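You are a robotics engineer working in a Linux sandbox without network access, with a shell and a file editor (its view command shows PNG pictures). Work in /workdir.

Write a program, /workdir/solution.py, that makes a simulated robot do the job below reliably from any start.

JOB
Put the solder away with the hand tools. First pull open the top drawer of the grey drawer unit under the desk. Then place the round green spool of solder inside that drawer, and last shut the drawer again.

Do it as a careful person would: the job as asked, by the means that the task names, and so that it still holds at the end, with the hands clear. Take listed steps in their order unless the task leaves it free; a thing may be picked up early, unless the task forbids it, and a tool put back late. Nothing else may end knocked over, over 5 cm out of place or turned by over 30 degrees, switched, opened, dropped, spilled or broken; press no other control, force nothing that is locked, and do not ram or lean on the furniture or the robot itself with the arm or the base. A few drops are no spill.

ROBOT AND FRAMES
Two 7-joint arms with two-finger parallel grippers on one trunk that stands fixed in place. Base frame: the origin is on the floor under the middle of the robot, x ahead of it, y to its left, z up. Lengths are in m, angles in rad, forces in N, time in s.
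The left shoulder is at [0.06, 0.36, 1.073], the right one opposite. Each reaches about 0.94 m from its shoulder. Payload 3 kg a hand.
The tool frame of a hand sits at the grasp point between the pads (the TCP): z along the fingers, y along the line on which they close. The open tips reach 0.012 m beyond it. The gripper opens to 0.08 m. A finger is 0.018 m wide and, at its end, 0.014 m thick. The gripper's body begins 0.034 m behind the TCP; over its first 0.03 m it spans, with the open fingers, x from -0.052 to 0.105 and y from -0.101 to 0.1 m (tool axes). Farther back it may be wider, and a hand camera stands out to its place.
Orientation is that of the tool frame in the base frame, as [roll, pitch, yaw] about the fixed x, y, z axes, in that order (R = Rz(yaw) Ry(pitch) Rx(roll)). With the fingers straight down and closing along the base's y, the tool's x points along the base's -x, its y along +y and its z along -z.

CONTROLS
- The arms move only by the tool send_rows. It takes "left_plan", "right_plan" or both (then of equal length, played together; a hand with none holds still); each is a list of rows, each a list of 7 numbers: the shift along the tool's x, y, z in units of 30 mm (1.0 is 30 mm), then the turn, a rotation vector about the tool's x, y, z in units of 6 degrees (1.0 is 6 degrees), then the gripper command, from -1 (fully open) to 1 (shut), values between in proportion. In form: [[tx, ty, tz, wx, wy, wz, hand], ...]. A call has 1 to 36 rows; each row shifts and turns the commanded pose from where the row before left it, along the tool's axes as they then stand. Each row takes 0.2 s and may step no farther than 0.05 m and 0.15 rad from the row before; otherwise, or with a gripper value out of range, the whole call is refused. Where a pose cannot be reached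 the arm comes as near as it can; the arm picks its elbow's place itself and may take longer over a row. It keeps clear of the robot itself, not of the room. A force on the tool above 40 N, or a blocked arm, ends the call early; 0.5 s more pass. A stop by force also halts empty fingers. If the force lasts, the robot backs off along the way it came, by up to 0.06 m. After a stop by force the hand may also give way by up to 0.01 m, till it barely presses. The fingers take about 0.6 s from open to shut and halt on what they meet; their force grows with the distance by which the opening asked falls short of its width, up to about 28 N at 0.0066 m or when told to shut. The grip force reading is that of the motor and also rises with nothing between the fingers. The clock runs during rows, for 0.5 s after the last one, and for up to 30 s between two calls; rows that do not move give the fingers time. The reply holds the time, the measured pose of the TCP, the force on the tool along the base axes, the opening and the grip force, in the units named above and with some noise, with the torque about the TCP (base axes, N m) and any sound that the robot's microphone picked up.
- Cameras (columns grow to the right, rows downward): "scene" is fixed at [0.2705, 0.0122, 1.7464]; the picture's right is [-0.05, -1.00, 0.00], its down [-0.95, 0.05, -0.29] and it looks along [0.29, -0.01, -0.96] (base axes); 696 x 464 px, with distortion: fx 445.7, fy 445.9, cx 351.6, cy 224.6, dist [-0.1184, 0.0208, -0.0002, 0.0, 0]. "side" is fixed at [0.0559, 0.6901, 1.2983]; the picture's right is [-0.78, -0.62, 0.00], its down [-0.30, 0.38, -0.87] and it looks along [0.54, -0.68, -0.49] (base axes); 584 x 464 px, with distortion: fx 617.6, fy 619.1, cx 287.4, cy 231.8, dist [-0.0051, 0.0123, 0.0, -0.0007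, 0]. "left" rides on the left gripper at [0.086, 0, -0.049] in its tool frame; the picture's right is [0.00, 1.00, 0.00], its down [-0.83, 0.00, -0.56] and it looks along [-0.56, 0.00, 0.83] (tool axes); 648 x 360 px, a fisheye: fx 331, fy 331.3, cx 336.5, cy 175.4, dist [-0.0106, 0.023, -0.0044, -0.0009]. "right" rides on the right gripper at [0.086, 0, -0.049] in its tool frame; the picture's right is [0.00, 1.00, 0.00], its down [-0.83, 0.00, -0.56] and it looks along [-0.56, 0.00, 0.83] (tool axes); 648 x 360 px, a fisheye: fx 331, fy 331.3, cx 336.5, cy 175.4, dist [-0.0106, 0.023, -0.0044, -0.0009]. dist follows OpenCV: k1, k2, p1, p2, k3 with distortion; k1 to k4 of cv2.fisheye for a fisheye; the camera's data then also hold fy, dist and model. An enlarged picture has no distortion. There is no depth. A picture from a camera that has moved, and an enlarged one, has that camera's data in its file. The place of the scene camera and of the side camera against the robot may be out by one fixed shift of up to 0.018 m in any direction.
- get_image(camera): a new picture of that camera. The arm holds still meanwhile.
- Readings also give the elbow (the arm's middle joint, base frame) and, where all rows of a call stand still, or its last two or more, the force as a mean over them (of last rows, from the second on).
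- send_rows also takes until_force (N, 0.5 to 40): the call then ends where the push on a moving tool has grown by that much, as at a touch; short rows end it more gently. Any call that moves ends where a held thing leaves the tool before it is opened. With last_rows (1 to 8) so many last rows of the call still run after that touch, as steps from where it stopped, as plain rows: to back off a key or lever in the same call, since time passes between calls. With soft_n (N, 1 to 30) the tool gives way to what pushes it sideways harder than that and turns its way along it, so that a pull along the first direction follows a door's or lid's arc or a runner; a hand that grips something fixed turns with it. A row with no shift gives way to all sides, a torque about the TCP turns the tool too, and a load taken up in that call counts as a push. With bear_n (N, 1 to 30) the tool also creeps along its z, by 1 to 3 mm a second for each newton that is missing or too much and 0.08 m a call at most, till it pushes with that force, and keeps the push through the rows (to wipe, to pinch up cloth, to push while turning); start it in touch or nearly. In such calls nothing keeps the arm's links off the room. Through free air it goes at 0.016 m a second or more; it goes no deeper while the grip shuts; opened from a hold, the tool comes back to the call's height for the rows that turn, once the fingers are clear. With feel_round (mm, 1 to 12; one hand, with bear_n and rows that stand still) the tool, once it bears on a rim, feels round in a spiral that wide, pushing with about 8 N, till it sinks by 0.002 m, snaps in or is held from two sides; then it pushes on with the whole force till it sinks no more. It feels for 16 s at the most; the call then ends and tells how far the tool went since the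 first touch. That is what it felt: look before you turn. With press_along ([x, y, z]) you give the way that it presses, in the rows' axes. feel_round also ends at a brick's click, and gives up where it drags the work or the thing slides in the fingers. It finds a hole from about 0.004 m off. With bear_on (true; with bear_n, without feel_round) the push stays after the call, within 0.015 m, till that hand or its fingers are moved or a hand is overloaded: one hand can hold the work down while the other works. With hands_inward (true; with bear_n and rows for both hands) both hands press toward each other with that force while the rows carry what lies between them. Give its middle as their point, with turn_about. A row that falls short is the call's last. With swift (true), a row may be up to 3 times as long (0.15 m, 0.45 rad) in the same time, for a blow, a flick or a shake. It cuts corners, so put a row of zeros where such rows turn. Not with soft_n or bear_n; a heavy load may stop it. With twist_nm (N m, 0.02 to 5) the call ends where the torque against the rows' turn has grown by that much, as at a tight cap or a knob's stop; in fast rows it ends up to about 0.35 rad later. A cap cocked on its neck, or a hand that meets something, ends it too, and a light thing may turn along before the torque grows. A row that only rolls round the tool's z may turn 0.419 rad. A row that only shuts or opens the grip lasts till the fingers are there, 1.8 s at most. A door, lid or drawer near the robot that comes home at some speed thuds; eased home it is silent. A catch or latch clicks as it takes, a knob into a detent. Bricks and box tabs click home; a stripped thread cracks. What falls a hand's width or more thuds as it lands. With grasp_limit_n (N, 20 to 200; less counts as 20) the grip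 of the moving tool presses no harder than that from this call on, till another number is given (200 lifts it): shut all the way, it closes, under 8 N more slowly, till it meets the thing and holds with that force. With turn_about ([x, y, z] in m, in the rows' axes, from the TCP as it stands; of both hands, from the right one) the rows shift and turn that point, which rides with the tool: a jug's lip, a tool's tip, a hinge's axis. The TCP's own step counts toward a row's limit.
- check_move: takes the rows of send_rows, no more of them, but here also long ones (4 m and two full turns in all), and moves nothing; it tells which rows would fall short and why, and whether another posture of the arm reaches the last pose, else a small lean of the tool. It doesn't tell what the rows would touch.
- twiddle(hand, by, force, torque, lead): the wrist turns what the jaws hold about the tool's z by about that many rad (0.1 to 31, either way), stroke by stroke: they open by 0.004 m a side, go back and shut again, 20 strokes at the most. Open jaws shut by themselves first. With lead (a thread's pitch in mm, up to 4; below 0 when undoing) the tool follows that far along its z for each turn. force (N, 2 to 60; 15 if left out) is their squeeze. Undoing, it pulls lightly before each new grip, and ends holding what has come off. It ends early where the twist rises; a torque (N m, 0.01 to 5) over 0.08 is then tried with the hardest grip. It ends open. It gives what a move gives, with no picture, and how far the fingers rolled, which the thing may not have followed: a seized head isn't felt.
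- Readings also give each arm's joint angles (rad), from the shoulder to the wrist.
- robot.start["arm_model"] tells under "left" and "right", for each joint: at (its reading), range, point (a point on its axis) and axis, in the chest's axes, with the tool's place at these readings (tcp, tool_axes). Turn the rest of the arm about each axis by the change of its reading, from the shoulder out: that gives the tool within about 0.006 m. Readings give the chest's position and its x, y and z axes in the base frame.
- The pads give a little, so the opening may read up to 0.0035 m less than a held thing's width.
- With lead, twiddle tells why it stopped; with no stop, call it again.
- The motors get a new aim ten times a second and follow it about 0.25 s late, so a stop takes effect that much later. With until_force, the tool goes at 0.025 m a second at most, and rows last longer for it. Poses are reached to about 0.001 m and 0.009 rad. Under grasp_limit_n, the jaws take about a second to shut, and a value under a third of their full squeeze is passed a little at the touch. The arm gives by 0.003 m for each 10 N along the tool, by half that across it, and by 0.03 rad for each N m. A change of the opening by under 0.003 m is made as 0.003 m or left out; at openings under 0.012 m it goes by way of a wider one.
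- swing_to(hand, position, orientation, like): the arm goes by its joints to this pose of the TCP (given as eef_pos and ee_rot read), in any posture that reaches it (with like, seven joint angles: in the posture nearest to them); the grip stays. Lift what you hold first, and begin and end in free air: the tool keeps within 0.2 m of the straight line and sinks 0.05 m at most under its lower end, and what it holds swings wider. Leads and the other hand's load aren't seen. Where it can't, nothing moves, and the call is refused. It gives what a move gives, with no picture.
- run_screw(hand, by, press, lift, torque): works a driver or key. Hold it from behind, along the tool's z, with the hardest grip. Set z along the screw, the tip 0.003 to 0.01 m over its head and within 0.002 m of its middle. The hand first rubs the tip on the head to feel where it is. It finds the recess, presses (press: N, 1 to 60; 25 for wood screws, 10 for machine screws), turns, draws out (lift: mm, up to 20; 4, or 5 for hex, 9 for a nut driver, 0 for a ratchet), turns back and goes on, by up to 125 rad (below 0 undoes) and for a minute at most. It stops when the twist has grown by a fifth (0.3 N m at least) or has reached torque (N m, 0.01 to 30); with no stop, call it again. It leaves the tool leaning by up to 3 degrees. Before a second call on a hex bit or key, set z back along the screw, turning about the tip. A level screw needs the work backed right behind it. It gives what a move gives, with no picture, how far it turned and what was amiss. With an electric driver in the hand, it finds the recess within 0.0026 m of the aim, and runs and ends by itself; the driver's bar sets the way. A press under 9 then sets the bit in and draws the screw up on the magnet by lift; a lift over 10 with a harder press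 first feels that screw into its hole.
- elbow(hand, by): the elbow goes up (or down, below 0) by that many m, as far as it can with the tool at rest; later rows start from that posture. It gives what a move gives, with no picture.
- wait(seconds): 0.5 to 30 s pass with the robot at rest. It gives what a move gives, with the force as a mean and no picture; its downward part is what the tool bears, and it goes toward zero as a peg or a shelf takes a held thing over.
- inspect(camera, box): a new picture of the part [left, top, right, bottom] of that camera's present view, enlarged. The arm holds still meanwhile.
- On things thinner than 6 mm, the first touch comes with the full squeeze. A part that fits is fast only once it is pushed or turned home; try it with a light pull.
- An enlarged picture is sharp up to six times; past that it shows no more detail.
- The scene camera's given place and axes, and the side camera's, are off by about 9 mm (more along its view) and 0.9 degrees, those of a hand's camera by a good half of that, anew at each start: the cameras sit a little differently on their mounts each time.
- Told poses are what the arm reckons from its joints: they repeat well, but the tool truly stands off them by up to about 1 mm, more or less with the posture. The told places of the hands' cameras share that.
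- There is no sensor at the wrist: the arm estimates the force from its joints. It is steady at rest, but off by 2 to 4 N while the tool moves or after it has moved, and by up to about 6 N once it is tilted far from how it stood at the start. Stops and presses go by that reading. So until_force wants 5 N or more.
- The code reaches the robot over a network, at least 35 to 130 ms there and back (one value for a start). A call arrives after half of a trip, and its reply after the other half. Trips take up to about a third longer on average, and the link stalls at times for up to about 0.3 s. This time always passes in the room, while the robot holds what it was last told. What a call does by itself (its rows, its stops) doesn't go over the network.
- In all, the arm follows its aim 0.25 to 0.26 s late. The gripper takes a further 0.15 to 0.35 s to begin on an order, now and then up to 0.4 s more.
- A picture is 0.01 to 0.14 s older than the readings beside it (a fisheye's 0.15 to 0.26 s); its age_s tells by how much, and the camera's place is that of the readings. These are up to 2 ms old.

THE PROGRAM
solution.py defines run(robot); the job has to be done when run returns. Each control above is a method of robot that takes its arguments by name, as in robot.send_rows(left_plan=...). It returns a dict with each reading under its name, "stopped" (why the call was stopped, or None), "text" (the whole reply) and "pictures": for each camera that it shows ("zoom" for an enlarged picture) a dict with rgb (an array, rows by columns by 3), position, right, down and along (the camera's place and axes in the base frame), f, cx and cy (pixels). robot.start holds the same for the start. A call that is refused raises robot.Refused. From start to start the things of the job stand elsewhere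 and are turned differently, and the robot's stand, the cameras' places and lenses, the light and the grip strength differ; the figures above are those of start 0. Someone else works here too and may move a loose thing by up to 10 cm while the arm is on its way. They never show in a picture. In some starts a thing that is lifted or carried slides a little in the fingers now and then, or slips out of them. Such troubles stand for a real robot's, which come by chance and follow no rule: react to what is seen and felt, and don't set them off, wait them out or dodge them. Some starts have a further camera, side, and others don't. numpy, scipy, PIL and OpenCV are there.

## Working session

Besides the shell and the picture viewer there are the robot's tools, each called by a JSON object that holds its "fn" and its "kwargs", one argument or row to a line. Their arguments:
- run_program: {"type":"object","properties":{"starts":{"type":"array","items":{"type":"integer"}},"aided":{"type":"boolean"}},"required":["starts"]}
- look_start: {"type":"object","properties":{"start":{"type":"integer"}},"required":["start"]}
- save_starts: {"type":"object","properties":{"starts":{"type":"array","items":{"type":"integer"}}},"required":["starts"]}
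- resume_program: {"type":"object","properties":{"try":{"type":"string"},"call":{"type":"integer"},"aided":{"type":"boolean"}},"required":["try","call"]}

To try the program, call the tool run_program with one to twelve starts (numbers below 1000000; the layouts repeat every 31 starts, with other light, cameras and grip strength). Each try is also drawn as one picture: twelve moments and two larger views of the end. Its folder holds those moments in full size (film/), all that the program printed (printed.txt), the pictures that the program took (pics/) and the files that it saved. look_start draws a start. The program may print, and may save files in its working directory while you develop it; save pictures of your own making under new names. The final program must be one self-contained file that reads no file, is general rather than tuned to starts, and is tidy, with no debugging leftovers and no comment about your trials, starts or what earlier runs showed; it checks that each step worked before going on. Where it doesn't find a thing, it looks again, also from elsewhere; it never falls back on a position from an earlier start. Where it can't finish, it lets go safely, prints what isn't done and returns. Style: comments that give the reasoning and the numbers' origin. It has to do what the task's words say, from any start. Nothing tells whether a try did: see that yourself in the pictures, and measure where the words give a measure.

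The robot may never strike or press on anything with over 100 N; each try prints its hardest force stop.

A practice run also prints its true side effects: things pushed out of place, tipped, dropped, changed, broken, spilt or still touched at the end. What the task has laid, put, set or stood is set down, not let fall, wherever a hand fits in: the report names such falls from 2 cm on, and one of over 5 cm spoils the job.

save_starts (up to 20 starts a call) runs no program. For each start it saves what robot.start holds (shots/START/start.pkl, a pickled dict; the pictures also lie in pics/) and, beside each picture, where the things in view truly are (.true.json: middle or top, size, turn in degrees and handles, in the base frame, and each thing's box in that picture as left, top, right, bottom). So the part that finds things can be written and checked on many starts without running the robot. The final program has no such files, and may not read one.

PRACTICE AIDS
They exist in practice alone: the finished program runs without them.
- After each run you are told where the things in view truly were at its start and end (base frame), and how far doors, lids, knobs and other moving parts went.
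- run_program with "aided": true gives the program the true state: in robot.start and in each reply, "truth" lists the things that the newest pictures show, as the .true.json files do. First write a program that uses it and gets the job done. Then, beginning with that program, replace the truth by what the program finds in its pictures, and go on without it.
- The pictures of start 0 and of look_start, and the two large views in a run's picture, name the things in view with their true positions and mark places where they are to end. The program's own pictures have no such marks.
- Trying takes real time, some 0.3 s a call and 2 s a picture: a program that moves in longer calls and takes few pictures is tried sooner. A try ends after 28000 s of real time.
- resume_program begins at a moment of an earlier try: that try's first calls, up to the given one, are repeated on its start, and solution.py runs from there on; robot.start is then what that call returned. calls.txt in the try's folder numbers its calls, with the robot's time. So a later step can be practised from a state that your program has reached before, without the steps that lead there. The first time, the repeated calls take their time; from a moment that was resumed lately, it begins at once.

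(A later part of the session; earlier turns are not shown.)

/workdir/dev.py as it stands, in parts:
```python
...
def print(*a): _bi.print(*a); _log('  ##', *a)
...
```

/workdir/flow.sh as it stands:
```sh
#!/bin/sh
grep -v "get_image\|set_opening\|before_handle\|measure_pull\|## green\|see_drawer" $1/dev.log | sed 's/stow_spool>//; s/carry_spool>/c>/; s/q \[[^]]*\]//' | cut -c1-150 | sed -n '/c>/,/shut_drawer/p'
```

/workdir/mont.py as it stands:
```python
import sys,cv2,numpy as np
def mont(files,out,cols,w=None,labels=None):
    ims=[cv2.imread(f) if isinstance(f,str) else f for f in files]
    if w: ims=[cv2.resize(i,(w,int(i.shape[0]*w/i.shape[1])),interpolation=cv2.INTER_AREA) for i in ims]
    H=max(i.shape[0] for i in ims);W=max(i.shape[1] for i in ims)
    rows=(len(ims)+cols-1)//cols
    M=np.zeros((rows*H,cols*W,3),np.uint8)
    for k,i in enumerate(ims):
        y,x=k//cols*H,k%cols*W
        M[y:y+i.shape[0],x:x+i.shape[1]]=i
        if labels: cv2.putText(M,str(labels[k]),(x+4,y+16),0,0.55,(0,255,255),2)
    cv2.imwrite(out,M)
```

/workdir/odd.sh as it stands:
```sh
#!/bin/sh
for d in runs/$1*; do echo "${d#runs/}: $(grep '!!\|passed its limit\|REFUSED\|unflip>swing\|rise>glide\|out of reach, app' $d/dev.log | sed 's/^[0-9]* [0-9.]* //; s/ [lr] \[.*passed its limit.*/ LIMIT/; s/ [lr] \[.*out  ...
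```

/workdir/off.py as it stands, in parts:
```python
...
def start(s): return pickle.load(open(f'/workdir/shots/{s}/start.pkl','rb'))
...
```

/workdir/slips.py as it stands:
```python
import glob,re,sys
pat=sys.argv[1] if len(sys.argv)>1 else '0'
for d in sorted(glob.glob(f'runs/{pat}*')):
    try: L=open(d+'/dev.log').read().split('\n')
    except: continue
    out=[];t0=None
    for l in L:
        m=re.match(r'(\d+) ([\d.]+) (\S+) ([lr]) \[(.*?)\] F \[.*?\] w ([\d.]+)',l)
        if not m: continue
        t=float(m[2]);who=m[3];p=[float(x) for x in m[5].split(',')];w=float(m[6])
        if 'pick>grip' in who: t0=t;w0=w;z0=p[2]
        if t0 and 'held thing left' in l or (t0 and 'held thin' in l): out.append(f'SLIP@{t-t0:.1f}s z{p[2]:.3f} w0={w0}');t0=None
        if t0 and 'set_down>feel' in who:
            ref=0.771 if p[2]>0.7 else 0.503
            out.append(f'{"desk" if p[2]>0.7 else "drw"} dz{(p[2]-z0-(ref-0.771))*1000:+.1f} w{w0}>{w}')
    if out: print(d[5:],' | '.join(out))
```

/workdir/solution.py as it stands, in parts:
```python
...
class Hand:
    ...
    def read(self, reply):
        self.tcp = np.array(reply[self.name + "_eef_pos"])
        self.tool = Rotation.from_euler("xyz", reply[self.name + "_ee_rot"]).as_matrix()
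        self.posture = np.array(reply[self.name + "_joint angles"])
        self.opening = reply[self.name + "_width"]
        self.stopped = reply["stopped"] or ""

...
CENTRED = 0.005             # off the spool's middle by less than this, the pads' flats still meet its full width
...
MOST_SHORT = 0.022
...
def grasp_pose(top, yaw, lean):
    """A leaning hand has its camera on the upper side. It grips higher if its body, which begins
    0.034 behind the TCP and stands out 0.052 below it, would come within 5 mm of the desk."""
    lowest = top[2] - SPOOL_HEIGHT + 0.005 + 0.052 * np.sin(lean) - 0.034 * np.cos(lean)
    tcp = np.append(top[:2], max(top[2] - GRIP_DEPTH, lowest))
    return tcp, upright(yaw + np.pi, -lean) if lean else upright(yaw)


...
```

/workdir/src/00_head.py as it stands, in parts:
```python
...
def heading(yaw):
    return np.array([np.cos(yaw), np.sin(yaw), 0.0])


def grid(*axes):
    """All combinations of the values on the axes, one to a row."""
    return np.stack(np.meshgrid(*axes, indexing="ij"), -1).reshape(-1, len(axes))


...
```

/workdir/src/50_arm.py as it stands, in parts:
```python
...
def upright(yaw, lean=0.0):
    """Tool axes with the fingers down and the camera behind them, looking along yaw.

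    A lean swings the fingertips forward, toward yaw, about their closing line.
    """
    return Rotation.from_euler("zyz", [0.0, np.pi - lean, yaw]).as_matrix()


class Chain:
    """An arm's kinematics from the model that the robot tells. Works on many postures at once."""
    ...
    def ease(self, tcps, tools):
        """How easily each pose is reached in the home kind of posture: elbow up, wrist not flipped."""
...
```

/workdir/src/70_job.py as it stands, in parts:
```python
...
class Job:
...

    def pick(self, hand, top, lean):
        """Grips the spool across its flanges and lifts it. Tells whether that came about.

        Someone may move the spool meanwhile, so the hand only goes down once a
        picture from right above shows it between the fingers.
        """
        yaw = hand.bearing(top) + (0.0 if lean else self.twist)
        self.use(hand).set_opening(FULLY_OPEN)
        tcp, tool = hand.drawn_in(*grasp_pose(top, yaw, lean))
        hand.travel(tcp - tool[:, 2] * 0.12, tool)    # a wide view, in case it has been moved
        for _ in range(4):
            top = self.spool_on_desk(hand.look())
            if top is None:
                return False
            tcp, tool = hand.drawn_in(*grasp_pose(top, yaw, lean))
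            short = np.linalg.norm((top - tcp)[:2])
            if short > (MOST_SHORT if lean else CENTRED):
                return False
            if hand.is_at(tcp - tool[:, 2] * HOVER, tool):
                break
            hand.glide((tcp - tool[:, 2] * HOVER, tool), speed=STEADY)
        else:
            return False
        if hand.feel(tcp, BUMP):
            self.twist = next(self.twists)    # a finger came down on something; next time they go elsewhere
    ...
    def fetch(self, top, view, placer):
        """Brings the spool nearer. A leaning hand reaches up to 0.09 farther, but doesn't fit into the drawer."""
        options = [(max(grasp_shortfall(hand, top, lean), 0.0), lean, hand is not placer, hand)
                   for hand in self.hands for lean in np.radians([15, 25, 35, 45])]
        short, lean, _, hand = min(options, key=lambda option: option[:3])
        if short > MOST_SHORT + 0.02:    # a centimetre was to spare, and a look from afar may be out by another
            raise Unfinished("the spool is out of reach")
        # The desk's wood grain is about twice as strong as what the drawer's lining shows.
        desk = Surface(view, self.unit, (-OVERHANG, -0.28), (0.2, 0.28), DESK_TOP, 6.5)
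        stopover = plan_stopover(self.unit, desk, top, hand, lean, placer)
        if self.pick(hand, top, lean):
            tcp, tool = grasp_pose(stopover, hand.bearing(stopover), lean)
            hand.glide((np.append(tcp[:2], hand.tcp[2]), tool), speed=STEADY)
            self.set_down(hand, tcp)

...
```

```bash
cd /workdir && ./flow.sh runs/032_start465 | head -14; grep "pick>grip" runs/032_start465/dev.log | cut -c1-170; echo; ./flow.sh runs/032_start434 | head -16;  grep "pick>grip" runs/032_start434/dev.log | cut -c1-170; echo; grep -E "pick>(feel|grip)|set_down>feel" runs/032_start459/dev.log | cut -c1-140
```

```text
29 71.1 c>locate_spool>look_from>travel>glide r [0.7195, -0.0825, 0.9495] F [-3.1, -0.1, -0.6] w 0.0797   
  ## find_spool [0.8203 0.0026 0.776 ]
  ## plan_set_down ('left', array([ 0.5424, -0.0852,  0.503 ]))
  ## plan_stopover [0.7719 0.0694 0.776 ]
31 77.3 c>fetch>pick>use>park>travel>glide r [0.3985, -0.4305, 1.0193] F [1.0, 0.3, -1.1] w 0.0797   
32 84.9 c>fetch>pick>travel>glide l [0.775, 0.0254, 0.8788] F [-0.5, 0.4, 0.5] w 0.08   
  ## find_spool [0.8214 0.0055 0.776 ]
34 87.0 c>fetch>pick>glide l [0.8042, 0.0138, 0.8121] F [0.7, -0.2, -1.5] w 0.08   
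  ## find_spool [0.8666 0.013  0.776 ]
36 88.6 c>fetch>pick>glide l [0.8403, 0.0248, 0.8118] F [1.5, 2.3, -1.0] w 0.08   
  ## find_spool [0.8791 0.0148 0.776 ]
38 90.0 c>fetch>pick>glide l [0.8433, 0.0305, 0.8115] F [1.0, 0.2, -1.1] w 0.08   
  ## find_spool [0.8782 0.0149 0.776 ]
40 93.7 c>fetch>pick>feel l [0.8595, 0.0232, 0.7711] F [0.1, 1.2, -0.6] w 0.08   
41 95.8 stow_spool>carry_spool>fetch>pick>grip>set_opening l [0.8595, 0.0234, 0.7708] F [0.3, 2.5, -0.2] w 0.0428 q [0.22, 1.48, 0.45, 0.63, -0.56, 0.66, -3.03]  
57 133.8 stow_spool>carry_spool>fetch>pick>grip>set_opening l [0.7921, 0.0614, 0.7712] F [1.4, -1.1, -0.5] w 0.0508 q [0.15, 1.11, 0.33, 1.24, -0.47, 0.6, -2.91]  
71 161.9 stow_spool>carry_spool>pick>grip>set_opening l [0.7862, 0.1347, 0.7706] F [2.3, 0.4, -0.8] w 0.0515 q [0.44, 1.1, -0.2, 1.14, 0.23, 0.92, -0.1]  

29 70.1 c>locate_spool>look_from>travel>glide r [0.7209, -0.082, 0.9497] F [-1.4, 1.0, -1.7] w 0.0798   
  ## find_spool [0.824  0.0024 0.776 ]
  ## plan_set_down ('left', array([ 0.5481, -0.0847,  0.503 ]))
  ## plan_stopover [0.7785 0.0708 0.776 ]
31 76.8 c>fetch>pick>use>park>travel>glide r [0.3997, -0.4326, 1.0202] F [-1.7, 0.4, -1.0] w 0.0798   
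32 84.3 c>fetch>pick>travel>glide l [0.7777, 0.0244, 0.8783] F [-1.2, 0.9, 0.1] w 0.08   
  ## find_spool [0.8209 0.0054 0.776 ]
34 86.3 c>fetch>pick>glide l [0.8035, 0.0133, 0.8116] F [-3.3, 1.0, 0.8] w 0.08   
  ## find_spool [ 0.8191 -0.0385  0.776 ]
36 88.1 c>fetch>pick>glide l [0.8019, -0.0302, 0.8123] F [-2.6, 2.0, -0.7] w 0.08   
  ## find_spool [ 0.8152 -0.0944  0.776 ]
38 89.9 c>fetch>pick>glide l [0.7862, -0.0784, 0.8121] F [-2.8, 0.7, -0.9] w 0.08   
  ## find_spool [ 0.8154 -0.094   0.776 ]
40 93.5 c>fetch>pick>feel l [0.8024, -0.0876, 0.7708] F [-2.3, 1.0, -1.8] w 0.08   
42 96.2 c>fetch>pick>shift>glide l [0.8032, -0.0876, 0.7722] F [-0.8, 1.8, 0.1] w 0.0485   
43 98.8 c>fetch>glide l [0.7782, 0.0707, 0.7729] F [-1.8, 1.6, 0.1] w 0.0488   
41 95.4 stow_spool>carry_spool>fetch>pick>grip>set_opening l [0.8035, -0.0874, 0.7701] F [-1.7, 3.0, -0.3] w 0.0485 q [0.39, 1.48, 0.42, 0.61, -0.61, 0.68, -2.85]  
57 126.2 stow_spool>carry_spool>pick>grip>set_opening l [0.7938, 0.0639, 0.7709] F [-2.9, 0.9, 1.0] w 0.051 q [0.43, 1.27, -0.09, 0.79, 0.1, 1.08, -0.02]  

35 84.7 stow_spool>carry_spool>fetch>pick>feel r [0.8982, -0.2243, 0.7719] F [0.4, -0.3, -1.7] w 0.0799 q [-0.15, 1.37, 0.57, 0.91, -0.84, 0
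36 86.6 stow_spool>carry_spool>fetch>pick>grip>set_opening r [0.8982, -0.2243, 0.7721] F [0.0, -0.2, -1.6] w 0.0512 q [-0.15, 1.37, 0.57, 0.
39 91.8 stow_spool>carry_spool>fetch>set_down>feel r [0.8342, -0.2713, 0.7721] F [0.9, -0.2, -0.2] w 0.0512 q [-0.32, 1.11, 0.52, 1.4, -0.99
51 115.1 stow_spool>carry_spool>pick>feel r [0.8357, -0.2717, 0.7707] F [0.1, 0.7, 0.7] w 0.0799 q [0.03, 1.19, 0.15, 0.95, -0.17, 1.0, 0.07
52 117.1 stow_spool>carry_spool>pick>grip>set_opening r [0.8357, -0.2718, 0.7707] F [0.7, 0.7, 0.6] w 0.0508 q [0.03, 1.19, 0.15, 0.95, -0.1
55 131.4 stow_spool>carry_spool>set_down>feel r [0.5459, -0.1342, 0.5063] F [1.1, -0.6, 0.9] w 0.0505 q [0.38, 1.28, 0.02, 1.76, -0.22, 0.11
```

```bash
cd /workdir && python - <<'EOF'
p='/workdir/src/70_job.py'
s=open(p).read()
def sub(a,b):
    global s
    assert s.count(a)==1,a
    s=s.replace(a,b)
sub("def pick(self, hand, top, lean):","def pick(self, hand, top, lean, most_short=CENTRED):")
sub("if short > (MOST_SHORT if lean else CENTRED):","if short > most_short:")
sub('''        if self.pick(hand, top, lean):
            tcp, tool = grasp_pose(stopover''','''        # A grip off the middle is the last resort, for a spool that no lean quite reaches.
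        if self.pick(hand, top, lean, MOST_SHORT if short else CENTRED):
            tcp, tool = grasp_pose(stopover''')
open(p,'w').write(s)
EOF
cat src/*.py dev.py > solution.py; python -m py_compile solution.py; python -c "print([31*16+k for k in (0,3,7,8,10,12,14,17,19,21,24,25)])"
```

```text
[496, 499, 503, 504, 506, 508, 510, 513, 515, 517, 520, 521]
```

{"fn": "run_program", "kwargs": {
  "starts": [496,499,503,504,506,508,510,513,515,517,520,521]
}}

```text
start 496: the program ran to its end; ended at 344 s after 99 calls; force stops 0; side effects: none; picture: runs/033_start496/film.png
truly, at the start (base frame, m): top drawer unit drawer middle [0.905, -0.03, 0.523], slid to 0.0 (shut 0.0, open 0.415); solder spool middle [0.822, 0.005, 0.763], turned -99.0 degrees
truly, at the end (base frame, m): top drawer unit drawer middle [0.533, -0.03, 0.523], slid to 0.3718 (shut 0.0, open 0.415); solder spool middle [0.912, 0.008, 0.763], turned -96.0 degrees; top drawer unit drawer inside top [0.629, -0.03, 0.482], turned -90.0 degrees; nut driver middle [0.449, 0.0, 0.498], turned -90.0 degrees; cross screwdriver middle [0.504, 0.01, 0.498], turned -90.0 degrees; pliers middle [0.582, 0.019, 0.49], turned -90.0 degrees; insulating tape middle [0.589, -0.15, 0.492], turned -90.0 degrees; hex key middle [0.669, -0.05, 0.485], turned -90.0 degrees; hex key middle [0.669, 0.07, 0.485], turned -90.0 degrees; insulating tape middle [0.689, -0.155, 0.492], turned -90.0 degrees; marker pen middle [0.729, 0.05, 0.492], turned -90.0 degrees
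truly, parts that move: top drawer unit drawer slides from 0 (shut) to 415 (open) mm: 0 at the start, 0 to 371.8 on the way, 371.8 at the end; second drawer unit drawer slides from 0 (shut) to 415 (open) mm: 0 at the start, 0 to 0 on the way, 0 at the end; third drawer unit drawer slides from 0 (shut) to 415 (open) mm: 0 at the start, 0 to 0 on the way, 0 at the end
Not done: put the spool in it; shut the drawer; take the hands away. Reason: the spool didn't get into the drawer.

start 499: the program ran to its end; ended at 200 s after 85 calls; force stops 1, the hardest at 40 N; side effects: none; picture: runs/033_start499/film.png
truly, at the start (base frame, m): top drawer unit drawer middle [0.855, 0.02, 0.523], slid to 0.0 (shut 0.0, open 0.415); solder spool middle [0.813, 0.038, 0.763], turned -161.0 degrees; green pack plug middle [0.936, -0.177, 0.754], turned 132.0 degrees; green pack plus lead middle [0.965, -0.128, 0.761]
truly, at the end (base frame, m): top drawer unit drawer middle [0.855, 0.02, 0.523], slid to -0.0 (shut 0.0, open 0.415); solder spool middle [0.869, -0.032, 0.495], turned -147.0 degrees
truly, parts that move: top drawer unit drawer slides from 0 (shut) to 415 (open) mm: 0 at the start, 0 to 371.7 on the way, -0 at the end; second drawer unit drawer slides from 0 (shut) to 415 (open) mm: 0 at the start, 0 to 0 on the way, 0 at the end; third drawer unit drawer slides from 0 (shut) to 415 (open) mm: 0 at the start, 0 to 0 on the way, 0 at the end
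Done: the spool is in the top drawer, and the drawer is shut.

start 503: the program ran to its end; ended at 200 s after 85 calls; force stops 0; side effects: none; picture: runs/033_start503/film.png
truly, at the start (base frame, m): top drawer unit drawer middle [0.905, -0.03, 0.523], slid to 0.0 (shut 0.0, open 0.415); solder spool middle [0.82, -0.076, 0.763], turned -134.0 degrees
truly, at the end (base frame, m): top drawer unit drawer middle [0.905, -0.03, 0.523], slid to -0.0 (shut 0.0, open 0.415); solder spool middle [0.915, -0.083, 0.495], turned -163.0 degrees
truly, parts that move: top drawer unit drawer slides from 0 (shut) to 415 (open) mm: 0 at the start, 0 to 371.2 on the way, -0 at the end; second drawer unit drawer slides from 0 (shut) to 415 (open) mm: 0 at the start, 0 to 0 on the way, 0 at the end; third drawer unit drawer slides from 0 (shut) to 415 (open) mm: 0 at the start, 0 to 0 on the way, 0 at the end
Done: the spool is in the top drawer, and the drawer is shut.

start 504: the program ran to its end; ended at 200 s after 89 calls; force stops 1, the hardest at 40 N; side effects: none; picture: runs/033_start504/film.png
truly, at the start (base frame, m): top drawer unit drawer middle [0.955, -0.08, 0.523], slid to 0.0 (shut 0.0, open 0.415); solder spool middle [0.949, -0.326, 0.763], turned -110.0 degrees
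truly, at the end (base frame, m): top drawer unit drawer middle [0.955, -0.08, 0.523], slid to -0.0 (shut 0.0, open 0.415); solder spool middle [0.97, -0.132, 0.495], turned -122.0 degrees
truly, parts that move: top drawer unit drawer slides from 0 (shut) to 415 (open) mm: 0 at the start, 0 to 370 on the way, -0 at the end; second drawer unit drawer slides from 0 (shut) to 415 (open) mm: 0 at the start, 0 to 0 on the way, 0 at the end; third drawer unit drawer slides from 0 (shut) to 415 (open) mm: 0 at the start, 0 to 0 on the way, 0 at the end; thrust stand throttle turns from 0 (shut) to 180 (open) degrees: 0 at the start, 0 to 0 on the way, 0 at the end
Done: the spool is in the top drawer, and the drawer is shut.

start 506: the program ran to its end; ended at 194 s after 87 calls; force stops 0; side effects: none; picture: runs/033_start506/film.png
truly, at the start (base frame, m): top drawer unit drawer middle [0.69, -0.661, 0.523], slid to 0.0 (shut 0.0, open 0.415); solder spool middle [0.448, -0.708, 0.763], turned 123.0 degrees
truly, at the end (base frame, m): top drawer unit drawer middle [0.69, -0.661, 0.523], slid to -0.0 (shut 0.0, open 0.415); solder spool middle [0.659, -0.707, 0.495], turned 108.0 degrees
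truly, parts that move: top drawer unit drawer slides from 0 (shut) to 415 (open) mm: 0 at the start, 0 to 371 on the way, -0 at the end; second drawer unit drawer slides from 0 (shut) to 415 (open) mm: 0 at the start, 0 to 0 on the way, 0 at the end; third drawer unit drawer slides from 0 (shut) to 415 (open) mm: 0 at the start, 0 to 0 on the way, 0 at the end
Done: the spool is in the top drawer, and the drawer is shut.

start 508: the program ran to its end; ended at 167 s after 71 calls; force stops 0; side effects: none; picture: runs/033_start508/film.png
truly, at the start (base frame, m): top drawer unit drawer middle [0.661, 0.548, 0.523], slid to 0.0 (shut 0.0, open 0.415); solder spool middle [0.807, 0.335, 0.763], turned -22.0 degrees; blue pack minus lead middle [0.564, 0.81, 0.761]
truly, at the end (base frame, m): top drawer unit drawer middle [0.661, 0.548, 0.523], slid to -0.0 (shut 0.0, open 0.415); solder spool middle [0.709, 0.52, 0.495], turned 14.0 degrees
truly, parts that move: top drawer unit drawer slides from 0 (shut) to 415 (open) mm: 0 at the start, 0 to 371.9 on the way, -0 at the end; second drawer unit drawer slides from 0 (shut) to 415 (open) mm: 0 at the start, 0 to 0 on the way, 0 at the end; third drawer unit drawer slides from 0 (shut) to 415 (open) mm: 0 at the start, 0 to 0 on the way, 0 at the end; thrust stand throttle turns from 0 (shut) to 180 (open) degrees: 0 at the start, 0 to 0 on the way, 0 at the end
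Done: the spool is in the top drawer, and the drawer is shut.

start 510: the program ran to its end; ended at 194 s after 85 calls; force stops 0; side effects: none; picture: runs/033_start510/film.png
truly, at the start (base frame, m): top drawer unit drawer middle [0.905, -0.03, 0.523], slid to 0.0 (shut 0.0, open 0.415); solder spool middle [0.841, -0.22, 0.763], turned -78.0 degrees
truly, at the end (base frame, m): top drawer unit drawer middle [0.905, -0.03, 0.523], slid to -0.0 (shut 0.0, open 0.415); solder spool middle [0.919, -0.085, 0.495], turned -97.0 degrees
truly, parts that move: top drawer unit drawer slides from 0 (shut) to 415 (open) mm: 0 at the start, 0 to 372.1 on the way, -0 at the end; second drawer unit drawer slides from 0 (shut) to 415 (open) mm: 0 at the start, 0 to 0 on the way, 0 at the end; third drawer unit drawer slides from 0 (shut) to 415 (open) mm: 0 at the start, 0 to 0 on the way, 0 at the end; thrust stand throttle turns from 0 (shut) to 180 (open) degrees: 0 at the start, 0 to 0 on the way, 0 at the end
Done: the spool is in the top drawer, and the drawer is shut.

start 513: the program ran to its end; ended at 208 s after 91 calls; force stops 0; side effects: none; picture: runs/033_start513/film.png
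truly, at the start (base frame, m): top drawer unit drawer middle [0.855, 0.02, 0.523], slid to 0.0 (shut 0.0, open 0.415); solder spool middle [0.852, -0.052, 0.763], turned 44.0 degrees; blue pack plug middle [0.955, 0.332, 0.754], turned 24.0 degrees; blue pack minus lead middle [0.971, 0.274, 0.761]; blue pack plus lead middle [0.978, 0.276, 0.761]; flight pack middle [0.986, 0.185, 0.768], turned 94.0 degrees; orange pack plus lead middle [0.958, 0.434, 0.761]
truly, at the end (base frame, m): top drawer unit drawer middle [0.855, 0.02, 0.523], slid to -0.0 (shut 0.0, open 0.415); solder spool middle [0.869, -0.035, 0.495], turned 10.0 degrees
truly, parts that move: top drawer unit drawer slides from 0 (shut) to 415 (open) mm: 0 at the start, 0 to 373.1 on the way, -0 at the end; second drawer unit drawer slides from 0 (shut) to 415 (open) mm: 0 at the start, 0 to 0 on the way, 0 at the end; third drawer unit drawer slides from 0 (shut) to 415 (open) mm: 0 at the start, 0 to 0 on the way, 0 at the end
Done: the spool is in the top drawer, and the drawer is shut.

start 515: the program ran to its end; ended at 206 s after 85 calls; force stops 0; side effects: none; picture: runs/033_start515/film.png
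truly, at the start (base frame, m): top drawer unit drawer middle [0.905, -0.03, 0.523], slid to 0.0 (shut 0.0, open 0.415); solder spool middle [0.842, -0.013, 0.763], turned -166.0 degrees
truly, at the end (base frame, m): top drawer unit drawer middle [0.905, -0.03, 0.523], slid to -0.0 (shut 0.0, open 0.415); solder spool middle [0.917, -0.077, 0.495], turned 161.0 degrees
truly, parts that move: top drawer unit drawer slides from 0 (shut) to 415 (open) mm: 0 at the start, 0 to 371.9 on the way, -0 at the end; second drawer unit drawer slides from 0 (shut) to 415 (open) mm: 0 at the start, 0 to 0 on the way, 0 at the end; third drawer unit drawer slides from 0 (shut) to 415 (open) mm: 0 at the start, 0 to 0 on the way, 0 at the end
Done: the spool is in the top drawer, and the drawer is shut.

start 517: the program ran to its end; ended at 210 s after 87 calls; force stops 0; side effects: none; picture: runs/033_start517/film.png
truly, at the start (base frame, m): top drawer unit drawer middle [0.905, 0.02, 0.523], slid to 0.0 (shut 0.0, open 0.415); solder spool middle [0.85, -0.265, 0.763], turned 14.0 degrees
truly, at the end (base frame, m): top drawer unit drawer middle [0.905, 0.02, 0.523], slid to -0.0 (shut 0.0, open 0.415); solder spool middle [0.921, -0.032, 0.495], turned -2.0 degrees
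truly, parts that move: top drawer unit drawer slides from 0 (shut) to 415 (open) mm: 0 at the start, 0 to 372.6 on the way, -0 at the end; second drawer unit drawer slides from 0 (shut) to 415 (open) mm: 0 at the start, 0 to 0 on the way, 0 at the end; third drawer unit drawer slides from 0 (shut) to 415 (open) mm: 0 at the start, 0 to 0 on the way, 0 at the end; thrust stand throttle turns from 0 (shut) to 180 (open) degrees: 0 at the start, 0 to 0 on the way, 0 at the end
Done: the spool is in the top drawer, and the drawer is shut.

start 520: the program ran to its end; ended at 196 s after 85 calls; force stops 0; side effects: none; picture: runs/033_start520/film.png
truly, at the start (base frame, m): top drawer unit drawer middle [0.905, 0.02, 0.523], slid to 0.0 (shut 0.0, open 0.415); solder spool middle [0.861, 0.02, 0.763], turned 80.0 degrees; green pack plug middle [0.986, -0.177, 0.754], turned 132.0 degrees
truly, at the end (base frame, m): top drawer unit drawer middle [0.905, 0.02, 0.523], slid to -0.0 (shut 0.0, open 0.415); solder spool middle [0.917, -0.027, 0.495], turned 91.0 degrees
truly, parts that move: top drawer unit drawer slides from 0 (shut) to 415 (open) mm: 0 at the start, 0 to 371.4 on the way, -0 at the end; second drawer unit drawer slides from 0 (shut) to 415 (open) mm: 0 at the start, 0 to 0 on the way, 0 at the end; third drawer unit drawer slides from 0 (shut) to 415 (open) mm: 0 at the start, 0 to 0 on the way, 0 at the end
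Done: the spool is in the top drawer, and the drawer is shut.

start 521: the program ran to its end; ended at 202 s after 85 calls; force stops 0; side effects: none; picture: runs/033_start521/film.png
truly, at the start (base frame, m): top drawer unit drawer middle [0.905, -0.08, 0.523], slid to 0.0 (shut 0.0, open 0.415); solder spool middle [0.9, -0.225, 0.763], turned 150.0 degrees
truly, at the end (base frame, m): top drawer unit drawer middle [0.905, -0.08, 0.523], slid to -0.0 (shut 0.0, open 0.415); solder spool middle [0.921, -0.132, 0.495], turned 132.0 degrees
truly, parts that move: top drawer unit drawer slides from 0 (shut) to 415 (open) mm: 0 at the start, 0 to 372 on the way, -0 at the end; second drawer unit drawer slides from 0 (shut) to 415 (open) mm: 0 at the start, 0 to 0 on the way, 0 at the end; third drawer unit drawer slides from 0 (shut) to 415 (open) mm: 0 at the start, 0 to 0 on the way, 0 at the end; thrust stand throttle turns from 0 (shut) to 180 (open) degrees: 0 at the start, 0 to 0 on the way, 0 at the end
Done: the spool is in the top drawer, and the drawer is shut.
```

```bash
cd /workdir && B=$(ls runs | tail -1 | cut -c1-3); ./odd.sh $B; python slips.py $B
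```

```text
033_start496: !! Unfinished the spool didn't get into the drawer;
033_start499: pull_handle>grip>set_opening LIMIT;
033_start503: 
033_start504: travel>unflip>swing;shut_drawer>push_handle>feel LIMIT;
033_start506: travel>unflip>swing;!! Dropped the right hand lost its hold;travel>unflip>swing;
033_start508: travel>unflip>swing;
033_start510: 
033_start513: 
033_start515: 
033_start517: 
033_start520: 
033_start521: 
033_start499 desk dz+0.2 w0.0507>0.0507 | drw dz+0.8 w0.0507>0.0507
033_start503 desk dz+0.1 w0.0507>0.0507 | drw dz+0.5 w0.0504>0.0504
033_start504 desk dz-0.3 w0.051>0.051 | drw dz+0.2 w0.051>0.051
033_start506 SLIP@3.3s z0.796 w0=0.051 | drw dz+3.4 w0.0507>0.0507
033_start508 drw dz+0.6 w0.0512>0.051
033_start510 desk dz+0.1 w0.0514>0.0513 | drw dz+0.3 w0.0514>0.0514
033_start513 desk dz+0.3 w0.0514>0.0514 | drw dz+0.4 w0.0511>0.0511
033_start515 desk dz+0.1 w0.0508>0.0508 | drw dz+0.6 w0.0506>0.0506
033_start517 desk dz+0.0 w0.0507>0.0507 | drw dz+0.8 w0.0504>0.0504
033_start520 desk dz+0.3 w0.051>0.051 | drw dz+0.7 w0.0508>0.0508
033_start521 desk dz+0.2 w0.0507>0.0507 | drw dz+0.5 w0.0507>0.0507
```

```bash
cd /workdir && cat > t19.py <<'EOF'
from off import *
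s=start(163)
c=Chain(s,'right')
res=[]
body=np.vstack([grid([-0.032,0.032],[-0.101,0.101],[-0.034]),grid([-0.052,0.105],[-0.03,0.03],[-0.034])])
pad=grid(np.linspace(-.009,.009,19),[0.04],np.linspace(-0.0055,0.0089,15))
b=0.14
for lean in (35,40,45,50,55,60):
 for psi in (0,10,15,20,25,30,35):
  for rho in (-10,0,10):
   for side in (1,-1):
    tool=upright(b-side*np.radians(psi)+np.pi,-np.radians(lean))@Rotation.from_euler('z',side*rho,degrees=True).as_matrix()
    far=np.sign(tool[:,1]@heading(b)) or 1
    P=(pad*[1,far,1])@tool.T
    zmin=0.754-(body@tool.T)[:,2].min()
    # far corner level with the flange, unless the body forbids
    k=(P@heading(b)).argmax()
    z=max(zmin,0.7745-P[k,2])
    r=np.arange(0.85,0.91,0.001)
    t=np.array([c.shoulder*[1,1,0]+x*heading(b)+[0,0,z] for x in r])
    e=c.ease(t,[tool]*len(r))
    if not (e>0.05).any(): continue
    T=t[e>0.05][-1]
    Q=T+P; ok=(Q[:,2]>0.7738)&(Q[:,2]<0.7762)
    if ok.any(): res.append((np.linalg.norm((Q[ok]-c.shoulder)[:,:2],axis=1).max(),lean,psi,rho,side,z,r[e>0.05][-1]))
res.sort(reverse=True)
for x in res[:14]: print(np.round(x,4).tolist())
print('rho 0'); 
for x in [x for x in res if x[3]==0][:14]: print(np.round(x,4).tolist())
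EOF
time python t19.py
```

```text
[0.9217, 55.0, 25.0, 0.0, 1.0, 0.7771, 0.895]
[0.9213, 55.0, 30.0, 0.0, 1.0, 0.7771, 0.892]
[0.9212, 55.0, 30.0, 10.0, 1.0, 0.7807, 0.894]
[0.9209, 60.0, 35.0, 0.0, 1.0, 0.782, 0.892]
[0.9209, 50.0, 25.0, 10.0, 1.0, 0.7754, 0.893]
[0.9208, 50.0, 25.0, 0.0, 1.0, 0.7733, 0.892]
[0.9207, 55.0, 35.0, 0.0, 1.0, 0.7771, 0.889]
[0.9204, 55.0, 25.0, 10.0, 1.0, 0.7807, 0.896]
[0.9204, 55.0, 25.0, -10.0, 1.0, 0.7807, 0.896]
[0.9204, 50.0, 30.0, 10.0, 1.0, 0.7754, 0.89]
[0.9204, 50.0, 30.0, 0.0, 1.0, 0.7733, 0.889]
[0.9203, 60.0, 30.0, 0.0, 1.0, 0.782, 0.894]
[0.9202, 45.0, 25.0, 10.0, 1.0, 0.7699, 0.888]
[0.9201, 55.0, 30.0, -10.0, 1.0, 0.7807, 0.893]
rho 0
[0.9217, 55.0, 25.0, 0.0, 1.0, 0.7771, 0.895]
[0.9213, 55.0, 30.0, 0.0, 1.0, 0.7771, 0.892]
[0.9209, 60.0, 35.0, 0.0, 1.0, 0.782, 0.892]
[0.9208, 50.0, 25.0, 0.0, 1.0, 0.7733, 0.892]
[0.9207, 55.0, 35.0, 0.0, 1.0, 0.7771, 0.889]
[0.9204, 50.0, 30.0, 0.0, 1.0, 0.7733, 0.889]
[0.9203, 60.0, 30.0, 0.0, 1.0, 0.782, 0.894]
[0.9201, 50.0, 20.0, 0.0, 1.0, 0.7733, 0.894]
[0.9199, 55.0, 20.0, 0.0, 1.0, 0.7771, 0.896]
[0.9193, 55.0, 30.0, 0.0, -1.0, 0.7771, 0.89]
[0.9188, 50.0, 25.0, 0.0, -1.0, 0.7733, 0.89]
[0.9187, 55.0, 25.0, 0.0, -1.0, 0.7771, 0.892]
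[0.9187, 55.0, 35.0, 0.0, -1.0, 0.7771, 0.887]
[0.9186, 50.0, 35.0, 0.0, 1.0, 0.7733, 0.885]
real	0m29.692s
user	0m28.567s
sys	0m0.191s
```

```bash
cd /workdir && ls && cat src/*.py > solution.py && wc solution.py && awk 'length>120' solution.py | head && python -m py_compile solution.py && echo ok && sed -n 1,330p solution.py
```

```text
__pycache__
cam.py
dev.py
exp_cycle.py
exp_push.py
exp_resume.py
fcal.py
final_v1.py
flow.sh
g1.py
inject.py
kin.py
mkexp.py
mkexp2.py
mkexp3.py
mont.py
odd.sh
off.py
old
pics
runs
rv.py
scan1.py
shots
slips.py
solution.py
src
start0
stub.py
t1.py
t10.py
t11.py
t12.py
t13.py
t14.py
t15.py
t16.py
t17.py
t18.py
t19.py
t2.py
t3.py
t4.py
t5.py
t6.py
t7.py
t8.py
t9.py
tab.py
v
x1.py
x2.py
xlib.py
 1154  7213 58239 solution.py
ok
"""Put the solder spool away in the top drawer of the grey unit under the desk.

The steps: find the unit, pull the drawer open, set the spool down on a free
patch of its floor, and shut the drawer. Every place is found in pictures; the
constants below are only sizes of the robot, the furniture and the spool.

Lengths are in m and angles in rad. The "unit frame" has its origin on the
floor under the middle of the shut drawer fronts, x into the unit, y to the
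left of someone who faces it, and z up.
"""
import itertools
from contextlib import contextmanager, suppress

import cv2
import numpy as np
from scipy.ndimage import distance_transform_edt, label, map_coordinates
from scipy.optimize import minimize
from scipy.spatial.transform import Rotation

# The desk and the drawer unit, triangulated with the hand cameras.
DESK_TOP = 0.750
DESK_UNDERSIDE = 0.725
OVERHANG = 0.055            # of the desk's edge over the drawer fronts
UNIT_HALF_WIDTH = 0.210
FRONT_HALF_WIDTH = 0.187    # to the dark gap on either side of a drawer front
TOP_GAP = 0.619             # height of the gap over the top drawer
FRONT_TOP = 0.614           # height of that drawer's front
DRAWER_PITCH = 0.150
FRONT_THICKNESS = 0.016
BAR_HEIGHT = 0.546          # axis of the top handle's bar
BAR_STANDOFF = 0.040
BAR_THICKNESS = 0.012
DRAWER_FLOOR = 0.482
INSIDE_FRONT = 0.020        # from the outer face of the front
INSIDE_HALF_WIDTH = 0.170

# The spool lies on one of its two green flanges.
SPOOL_RADIUS = 0.026
SPOOL_HEIGHT = 0.026
FLANGE = 0.002

UP = np.array([0.0, 0.0, 1.0])


class Unfinished(Exception):
    """A step could not be brought about or confirmed."""


class Blocked(Unfinished):
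    """A hand didn't get where it was sent."""


class Dropped(Unfinished):
    """The thing in a hand has left it."""


def unit_vector(v):
    return np.asarray(v, float) / np.linalg.norm(v, axis=-1, keepdims=True)


def heading(yaw):
    return np.array([np.cos(yaw), np.sin(yaw), 0.0])


def grid(*axes):
    """All combinations of the values on the axes, one to a row."""
    return np.stack(np.meshgrid(*axes, indexing="ij"), -1).reshape(-1, len(axes))


def span(reach, step):
    """Values from -reach to reach, zero among them."""
    count = int(round(reach / step))
    return np.arange(-count, count + 1) * step


def climb(score, guess, steps):
    """The local maximum of score near guess; steps scale its parameters."""
    steps = np.asarray(steps, float)
    simplex = np.vstack([np.zeros(len(steps)), np.eye(len(steps))])
    found = minimize(lambda u: -score(guess + u * steps), simplex[0], method="Nelder-Mead",
                     options={"initial_simplex": simplex, "xatol": 0.02, "fatol": 1e-4})
    return guess + found.x * steps


# ---------------------------------------------------------------- pictures

def blur(image, sigma):
    return cv2.GaussianBlur(image.astype(np.float32), (0, 0), sigma)


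class View:
    """A picture together with the model of the camera that took it."""

    def __init__(self, picture):
        self.rgb = picture["rgb"].astype(np.float32)
        self.eye = np.array(picture["position"], float)
        self.axes = np.array([picture["right"], picture["down"], picture["along"]], float)
        self.focal = np.array([picture["f"], picture.get("fy", picture["f"])])
        self.centre = np.array([picture["cx"], picture["cy"]])
        self.dist = np.array(picture.get("dist", np.zeros(5)), float)
        self.fisheye = picture.get("model") == "fisheye"
        self.pivot = self.eye    # the point whose place in the picture is surest
        self.clear = np.ones(self.rgb.shape[:2], np.float32)    # 0 where the fingers hide the room

    def pixels(self, points):
        """Where base-frame points show; far outside the picture if they are behind the lens."""
        v = (np.asarray(points, float) - self.eye) @ self.axes.T
        k = self.dist
        if self.fisheye:
            off = np.hypot(v[..., 0], v[..., 1]) + 1e-12
            angle = np.arctan2(off, v[..., 2])
            a2 = angle ** 2
            scale = angle * (1 + a2 * (k[0] + a2 * (k[1] + a2 * (k[2] + a2 * k[3])))) / off
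            ahead = angle < 1.3
        else:
            # The tangential terms are left out: they come to a fraction of a pixel.
            depth = np.maximum(v[..., 2], 1e-6)
            r2 = (v[..., 0] ** 2 + v[..., 1] ** 2) / depth ** 2
            scale = (1 + r2 * (k[0] + r2 * (k[1] + r2 * k[4]))) / depth
            ahead = r2 < 1.7    # the polynomial folds back beyond the picture's corners
        return np.where(ahead[..., None], v[..., :2] * scale[..., None] * self.focal + self.centre, -1e3)

    def sample(self, image, points):
        """The values of a one-channel image at base-frame points."""
        uv = self.pixels(points)
        return map_coordinates(image, [uv[..., 1], uv[..., 0]], order=1, mode="nearest")

    def shows(self, points):
        uv = self.pixels(points)
        return map_coordinates(self.clear, [uv[..., 1], uv[..., 0]], order=0, mode="constant") > 0

    def mask_box(self, corners):
        """Marks the outline of a convex body, given by its corners, as hiding the room."""
        hull = cv2.convexHull(np.round(self.pixels(corners)).astype(np.int32))
        cv2.fillConvexPoly(self.clear, hull, 0.0)

    def brightness(self, sigma):
        """On a log scale, so that differences don't depend on the exposure."""
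        return np.log(blur(self.rgb.mean(2), sigma) + 8)

    def log_ratio(self, first, second, sigma):
        """Of two colour channels; a colour cast only adds a constant to it."""
        smooth = blur(self.rgb, sigma) + 8
        return np.log(smooth[..., first] / smooth[..., second])


def find_mount(view, tcp, axes, opening):
    """The hand camera's true place in the tool frame, or None if the fingers aren't recognised.

    The told place can be off by over a centimetre, which is more than half a
    pad's width. The black pads on the white fingers have known places in the
    tool frame, so the camera is shifted till its picture has them there.
    """
    face, thickness, root, tip = 0.009, 0.0088, -0.0055, 0.0089    # a pad, measured in enlarged pictures
    points, outward = [], []
    for side, share in itertools.product((-1, 1), np.linspace(0.1, 0.9, 8)):
        back = side * (opening / 2 + thickness)
        points += [[face, back, root + share * (tip - root)], [face - 2 * face * share, back, root],
                   [face, back - side * thickness * share * 0.8, tip]]
        outward += [[0, side, 0], [0, 0, -1], [0, 0, 1]]
    points, outward = np.array(points), np.array(outward)

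    def contrast(shifts, image, reach):
        """Brighter outside the pad than inside; zero where the picture has ended."""
        outside, inside = (tcp + (points + s * reach * outward - shifts[..., None, :]) @ axes.T for s in (1, -1))
        return (view.sample(image, outside) - view.sample(image, inside)) * view.shows(outside)

    shifts = grid(*[span(0.021, 0.0015)] * 3)
    # The root makes a border that fits all along count for more than a few strong spots.
    rough = np.sqrt(np.clip(contrast(shifts, view.brightness(1.8), 0.0015), 0, 0.9)).mean(1)
    sharp = blur(view.rgb.mean(2), 1.2)
    shift = climb(lambda s: np.sqrt(np.maximum(contrast(s, sharp, 0.0004), 0) + 1).mean(),
                  shifts[rough.argmax()], [0.001] * 3)
    if np.percentile(contrast(shift, view.brightness(1.0), 0.0012), 40) < 0.25:
        return None
    return axes.T @ (view.eye - tcp) + shift


def hand_view(picture, tcp, axes, opening, mount):
    """A hand camera's picture with its place corrected and the fingers masked."""
    view = View(picture)
    if mount is not None:
        view.eye, view.pivot = tcp + axes @ mount, tcp
    for side in (-1, 1):
        pad = grid([-0.011, 0.011], side * (opening / 2 + np.array([-0.002, 0.017])), [-0.008, 0.014])
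        root = grid([-0.012, 0.012], side * (opening / 2 + np.array([0.004, 0.032])), [-0.030])
        view.mask_box(tcp + pad @ axes.T)
        view.mask_box(tcp + np.vstack([pad[::2], root]) @ axes.T)
    return view


# ---------------------------------------------------------------- finding the spool

def circle(count):
    angles = np.arange(count) * 2 * np.pi / count
    return np.stack([np.cos(angles), np.sin(angles), np.zeros(count)], -1)


def greenness(view):
    """From 0 to 1. The flanges have over twice as much green as red, and little blue;
    wood, grey steel and the drawer's lining have none of either excess."""
    smooth = blur(view.rgb, 0.7)
    red, green, blue = smooth[..., 0], smooth[..., 1], smooth[..., 2]
    over_red = np.log((green + 12) / (red + 12))
    over_blue = np.log((green + 12) / (blue + 12))
    return np.clip((over_red - 0.2) / 0.3, 0, 1) * np.clip((over_blue + 0.05) / 0.15, 0, 1)


def roundness(view, green, tops):
    """How well a green disc of the spool's size is seen with its middle at each of tops, up to 1.

    The rim has to be green all round (the middle bears a label), and just
    outside it nothing may be green, except toward the camera, where the lower
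    flange shows. Green boxes and small green things both fail this.
    """
    ring = circle(24)
    tops = tops[..., None, :]
    rim, around = tops + ring * (SPOOL_RADIUS - 0.005), tops + ring * (SPOOL_RADIUS + 0.006)
    # Where the ray to a point outside the rim comes down on the surface under the spool:
    landing = around + (around - view.eye) * SPOOL_HEIGHT / (view.eye[2] - around[..., 2:])
    beside = np.linalg.norm((landing - tops)[..., :2], axis=-1) > SPOOL_RADIUS + 0.005
    rim_seen, around_seen = view.shows(rim), view.shows(around) & beside
    filled = (view.sample(green, rim) * rim_seen).sum(-1) / np.maximum(rim_seen.sum(-1), 16)
    spilt = (view.sample(green, around) * around_seen).sum(-1) / np.maximum(around_seen.sum(-1), 1)
    return filled - spilt


def fit_spool(view, top):
    """The middle of the upper flange, refined on its outline with the height kept."""
    ring = circle(72)
    # On the near side the outline is the flange's lower edge.
    near = (ring @ (view.eye - top) > SPOOL_RADIUS)[:, None] * UP * FLANGE / 2
    image = blur(view.rgb[..., 1] - view.rgb[..., 0], 1.0)
    reach = max(0.0008, np.linalg.norm(top - view.eye) / view.focal[0])    # about a pixel
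    seen = view.shows(top + ring * SPOOL_RADIUS)

    def outline(xy):
        middle = np.append(xy, top[2]) - near
        step = (view.sample(image, middle + ring * (SPOOL_RADIUS - reach))
                - view.sample(image, middle + ring * (SPOOL_RADIUS + reach)))
        return (np.sqrt(np.maximum(step, 0) + 1) * seen).mean()

    starts = top[:2] + grid(*[span(0.006, 0.0015)] * 2)
    return np.append(climb(outline, max(starts, key=outline), [0.001] * 2), top[2])


def find_spool(view, places):
    """The middle of the spool's top, sought at the places (a grid of 4 mm), or None."""
    green = greenness(view)
    # Only places with some green on their rim are worth the full test.
    places = places[view.sample(green, places[:, None] + circle(4) * 0.02).sum(1) > 1.5]
    if not len(places):
        return None
    scores = roundness(view, green, places)
    if scores.max() < 0.7:
        return None
    top = fit_spool(view, places[scores.argmax()])
    return top if roundness(view, green, top) > 0.75 else None


# ---------------------------------------------------------------- finding the drawer unit

class Unit:
    """The unit frame's place in the base frame."""

    def __init__(self, origin, yaw):
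        self.origin = np.array(origin, float)
        self.yaw = yaw
        self.axes = Rotation.from_euler("z", yaw).as_matrix()

    def to_base(self, points):
        return self.origin + np.asarray(points, float) @ self.axes.T

    def from_base(self, points):
        return (np.asarray(points, float) - self.origin) @ self.axes

    def moved(self, x=0.0, y=0.0, z=0.0, yaw=0.0):
        return Unit(self.to_base([x, y, z]), self.yaw + yaw)


def under_desk(view, unit, points):
    """Whether the desk's top hides these unit-frame points from the camera."""
    eye = unit.from_base(view.eye)
    share = (eye[2] - DESK_UNDERSIDE) / (eye[2] - points[..., 2])
    return (share > 0) & (eye[0] + share * (points[..., 0] - eye[0]) > -OVERHANG - 0.015)


def find_desk_edge(views):
    """The yaw in which the desk's front edge is faced, and its distance from the base's origin.

    The desk is far more orange than the floor or the unit. Of the straight
    borders of that colour, only the true edge lies along one line at the
    desk's height for all cameras.
    """
    warmth = [view.log_ratio(0, 2, 1.5) for view in views]
    step = 0.01
    out, across = np.arange(0.30, 1.2, step), span(1.0, 0.02)
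    best = (-np.inf, 0.0, 0.0)
    for yaw in np.radians(span(88, 1)):
        points = Unit(np.zeros(3), yaw).to_base(grid(out, across, [(DESK_TOP + DESK_UNDERSIDE) / 2]))
        votes = 0
        for view, image in zip(views, warmth):
            value = view.sample(image, points).reshape(len(out), -1)
            seen = view.shows(points).reshape(len(out), -1)
            for gap in (2, 4):    # a narrow and a wide step, each about its own middle
                rise = np.clip(value[gap:] - value[:-gap], -0.4, 0.4) * (seen[gap:] & seen[:-gap])
                votes = votes + np.pad(rise.sum(1), gap // 2)
        best = max(best, (votes.max(), yaw, out[votes.argmax()]))
    return best[1:]


def guess_unit(hand_views, other_views):
    """The unit's place to a few centimetres: the grey stretch below the desk's edge.

    The fixed cameras only help with the edge: they see the white arms, which
    are as colourless as the unit.
    """
    yaw, distance = find_desk_edge(hand_views + other_views)
    plane = Unit(heading(yaw) * (distance + OVERHANG), yaw)
    across, heights = span(1.2, 0.01), np.arange(0.08, FRONT_TOP, 0.02)
    points = grid([0.0], across, heights)
    grey = np.zeros(len(across))
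    for view in hand_views:
        seen = view.shows(plane.to_base(points)) & ~under_desk(view, plane, points)
        warmth = view.sample(view.log_ratio(0, 2, 2.0), plane.to_base(points))
        if seen.any():
            # Most of what is seen there is wooden floor; the steel is much less warm than that.
            floor = np.percentile(warmth[seen], 70)
            grey += (np.clip(floor - warmth - 0.2, -0.1, 0.1) * seen).reshape(len(across), -1).sum(1)
    window = np.ones(int(2 * UNIT_HALF_WIDTH / 0.01) | 1)
```

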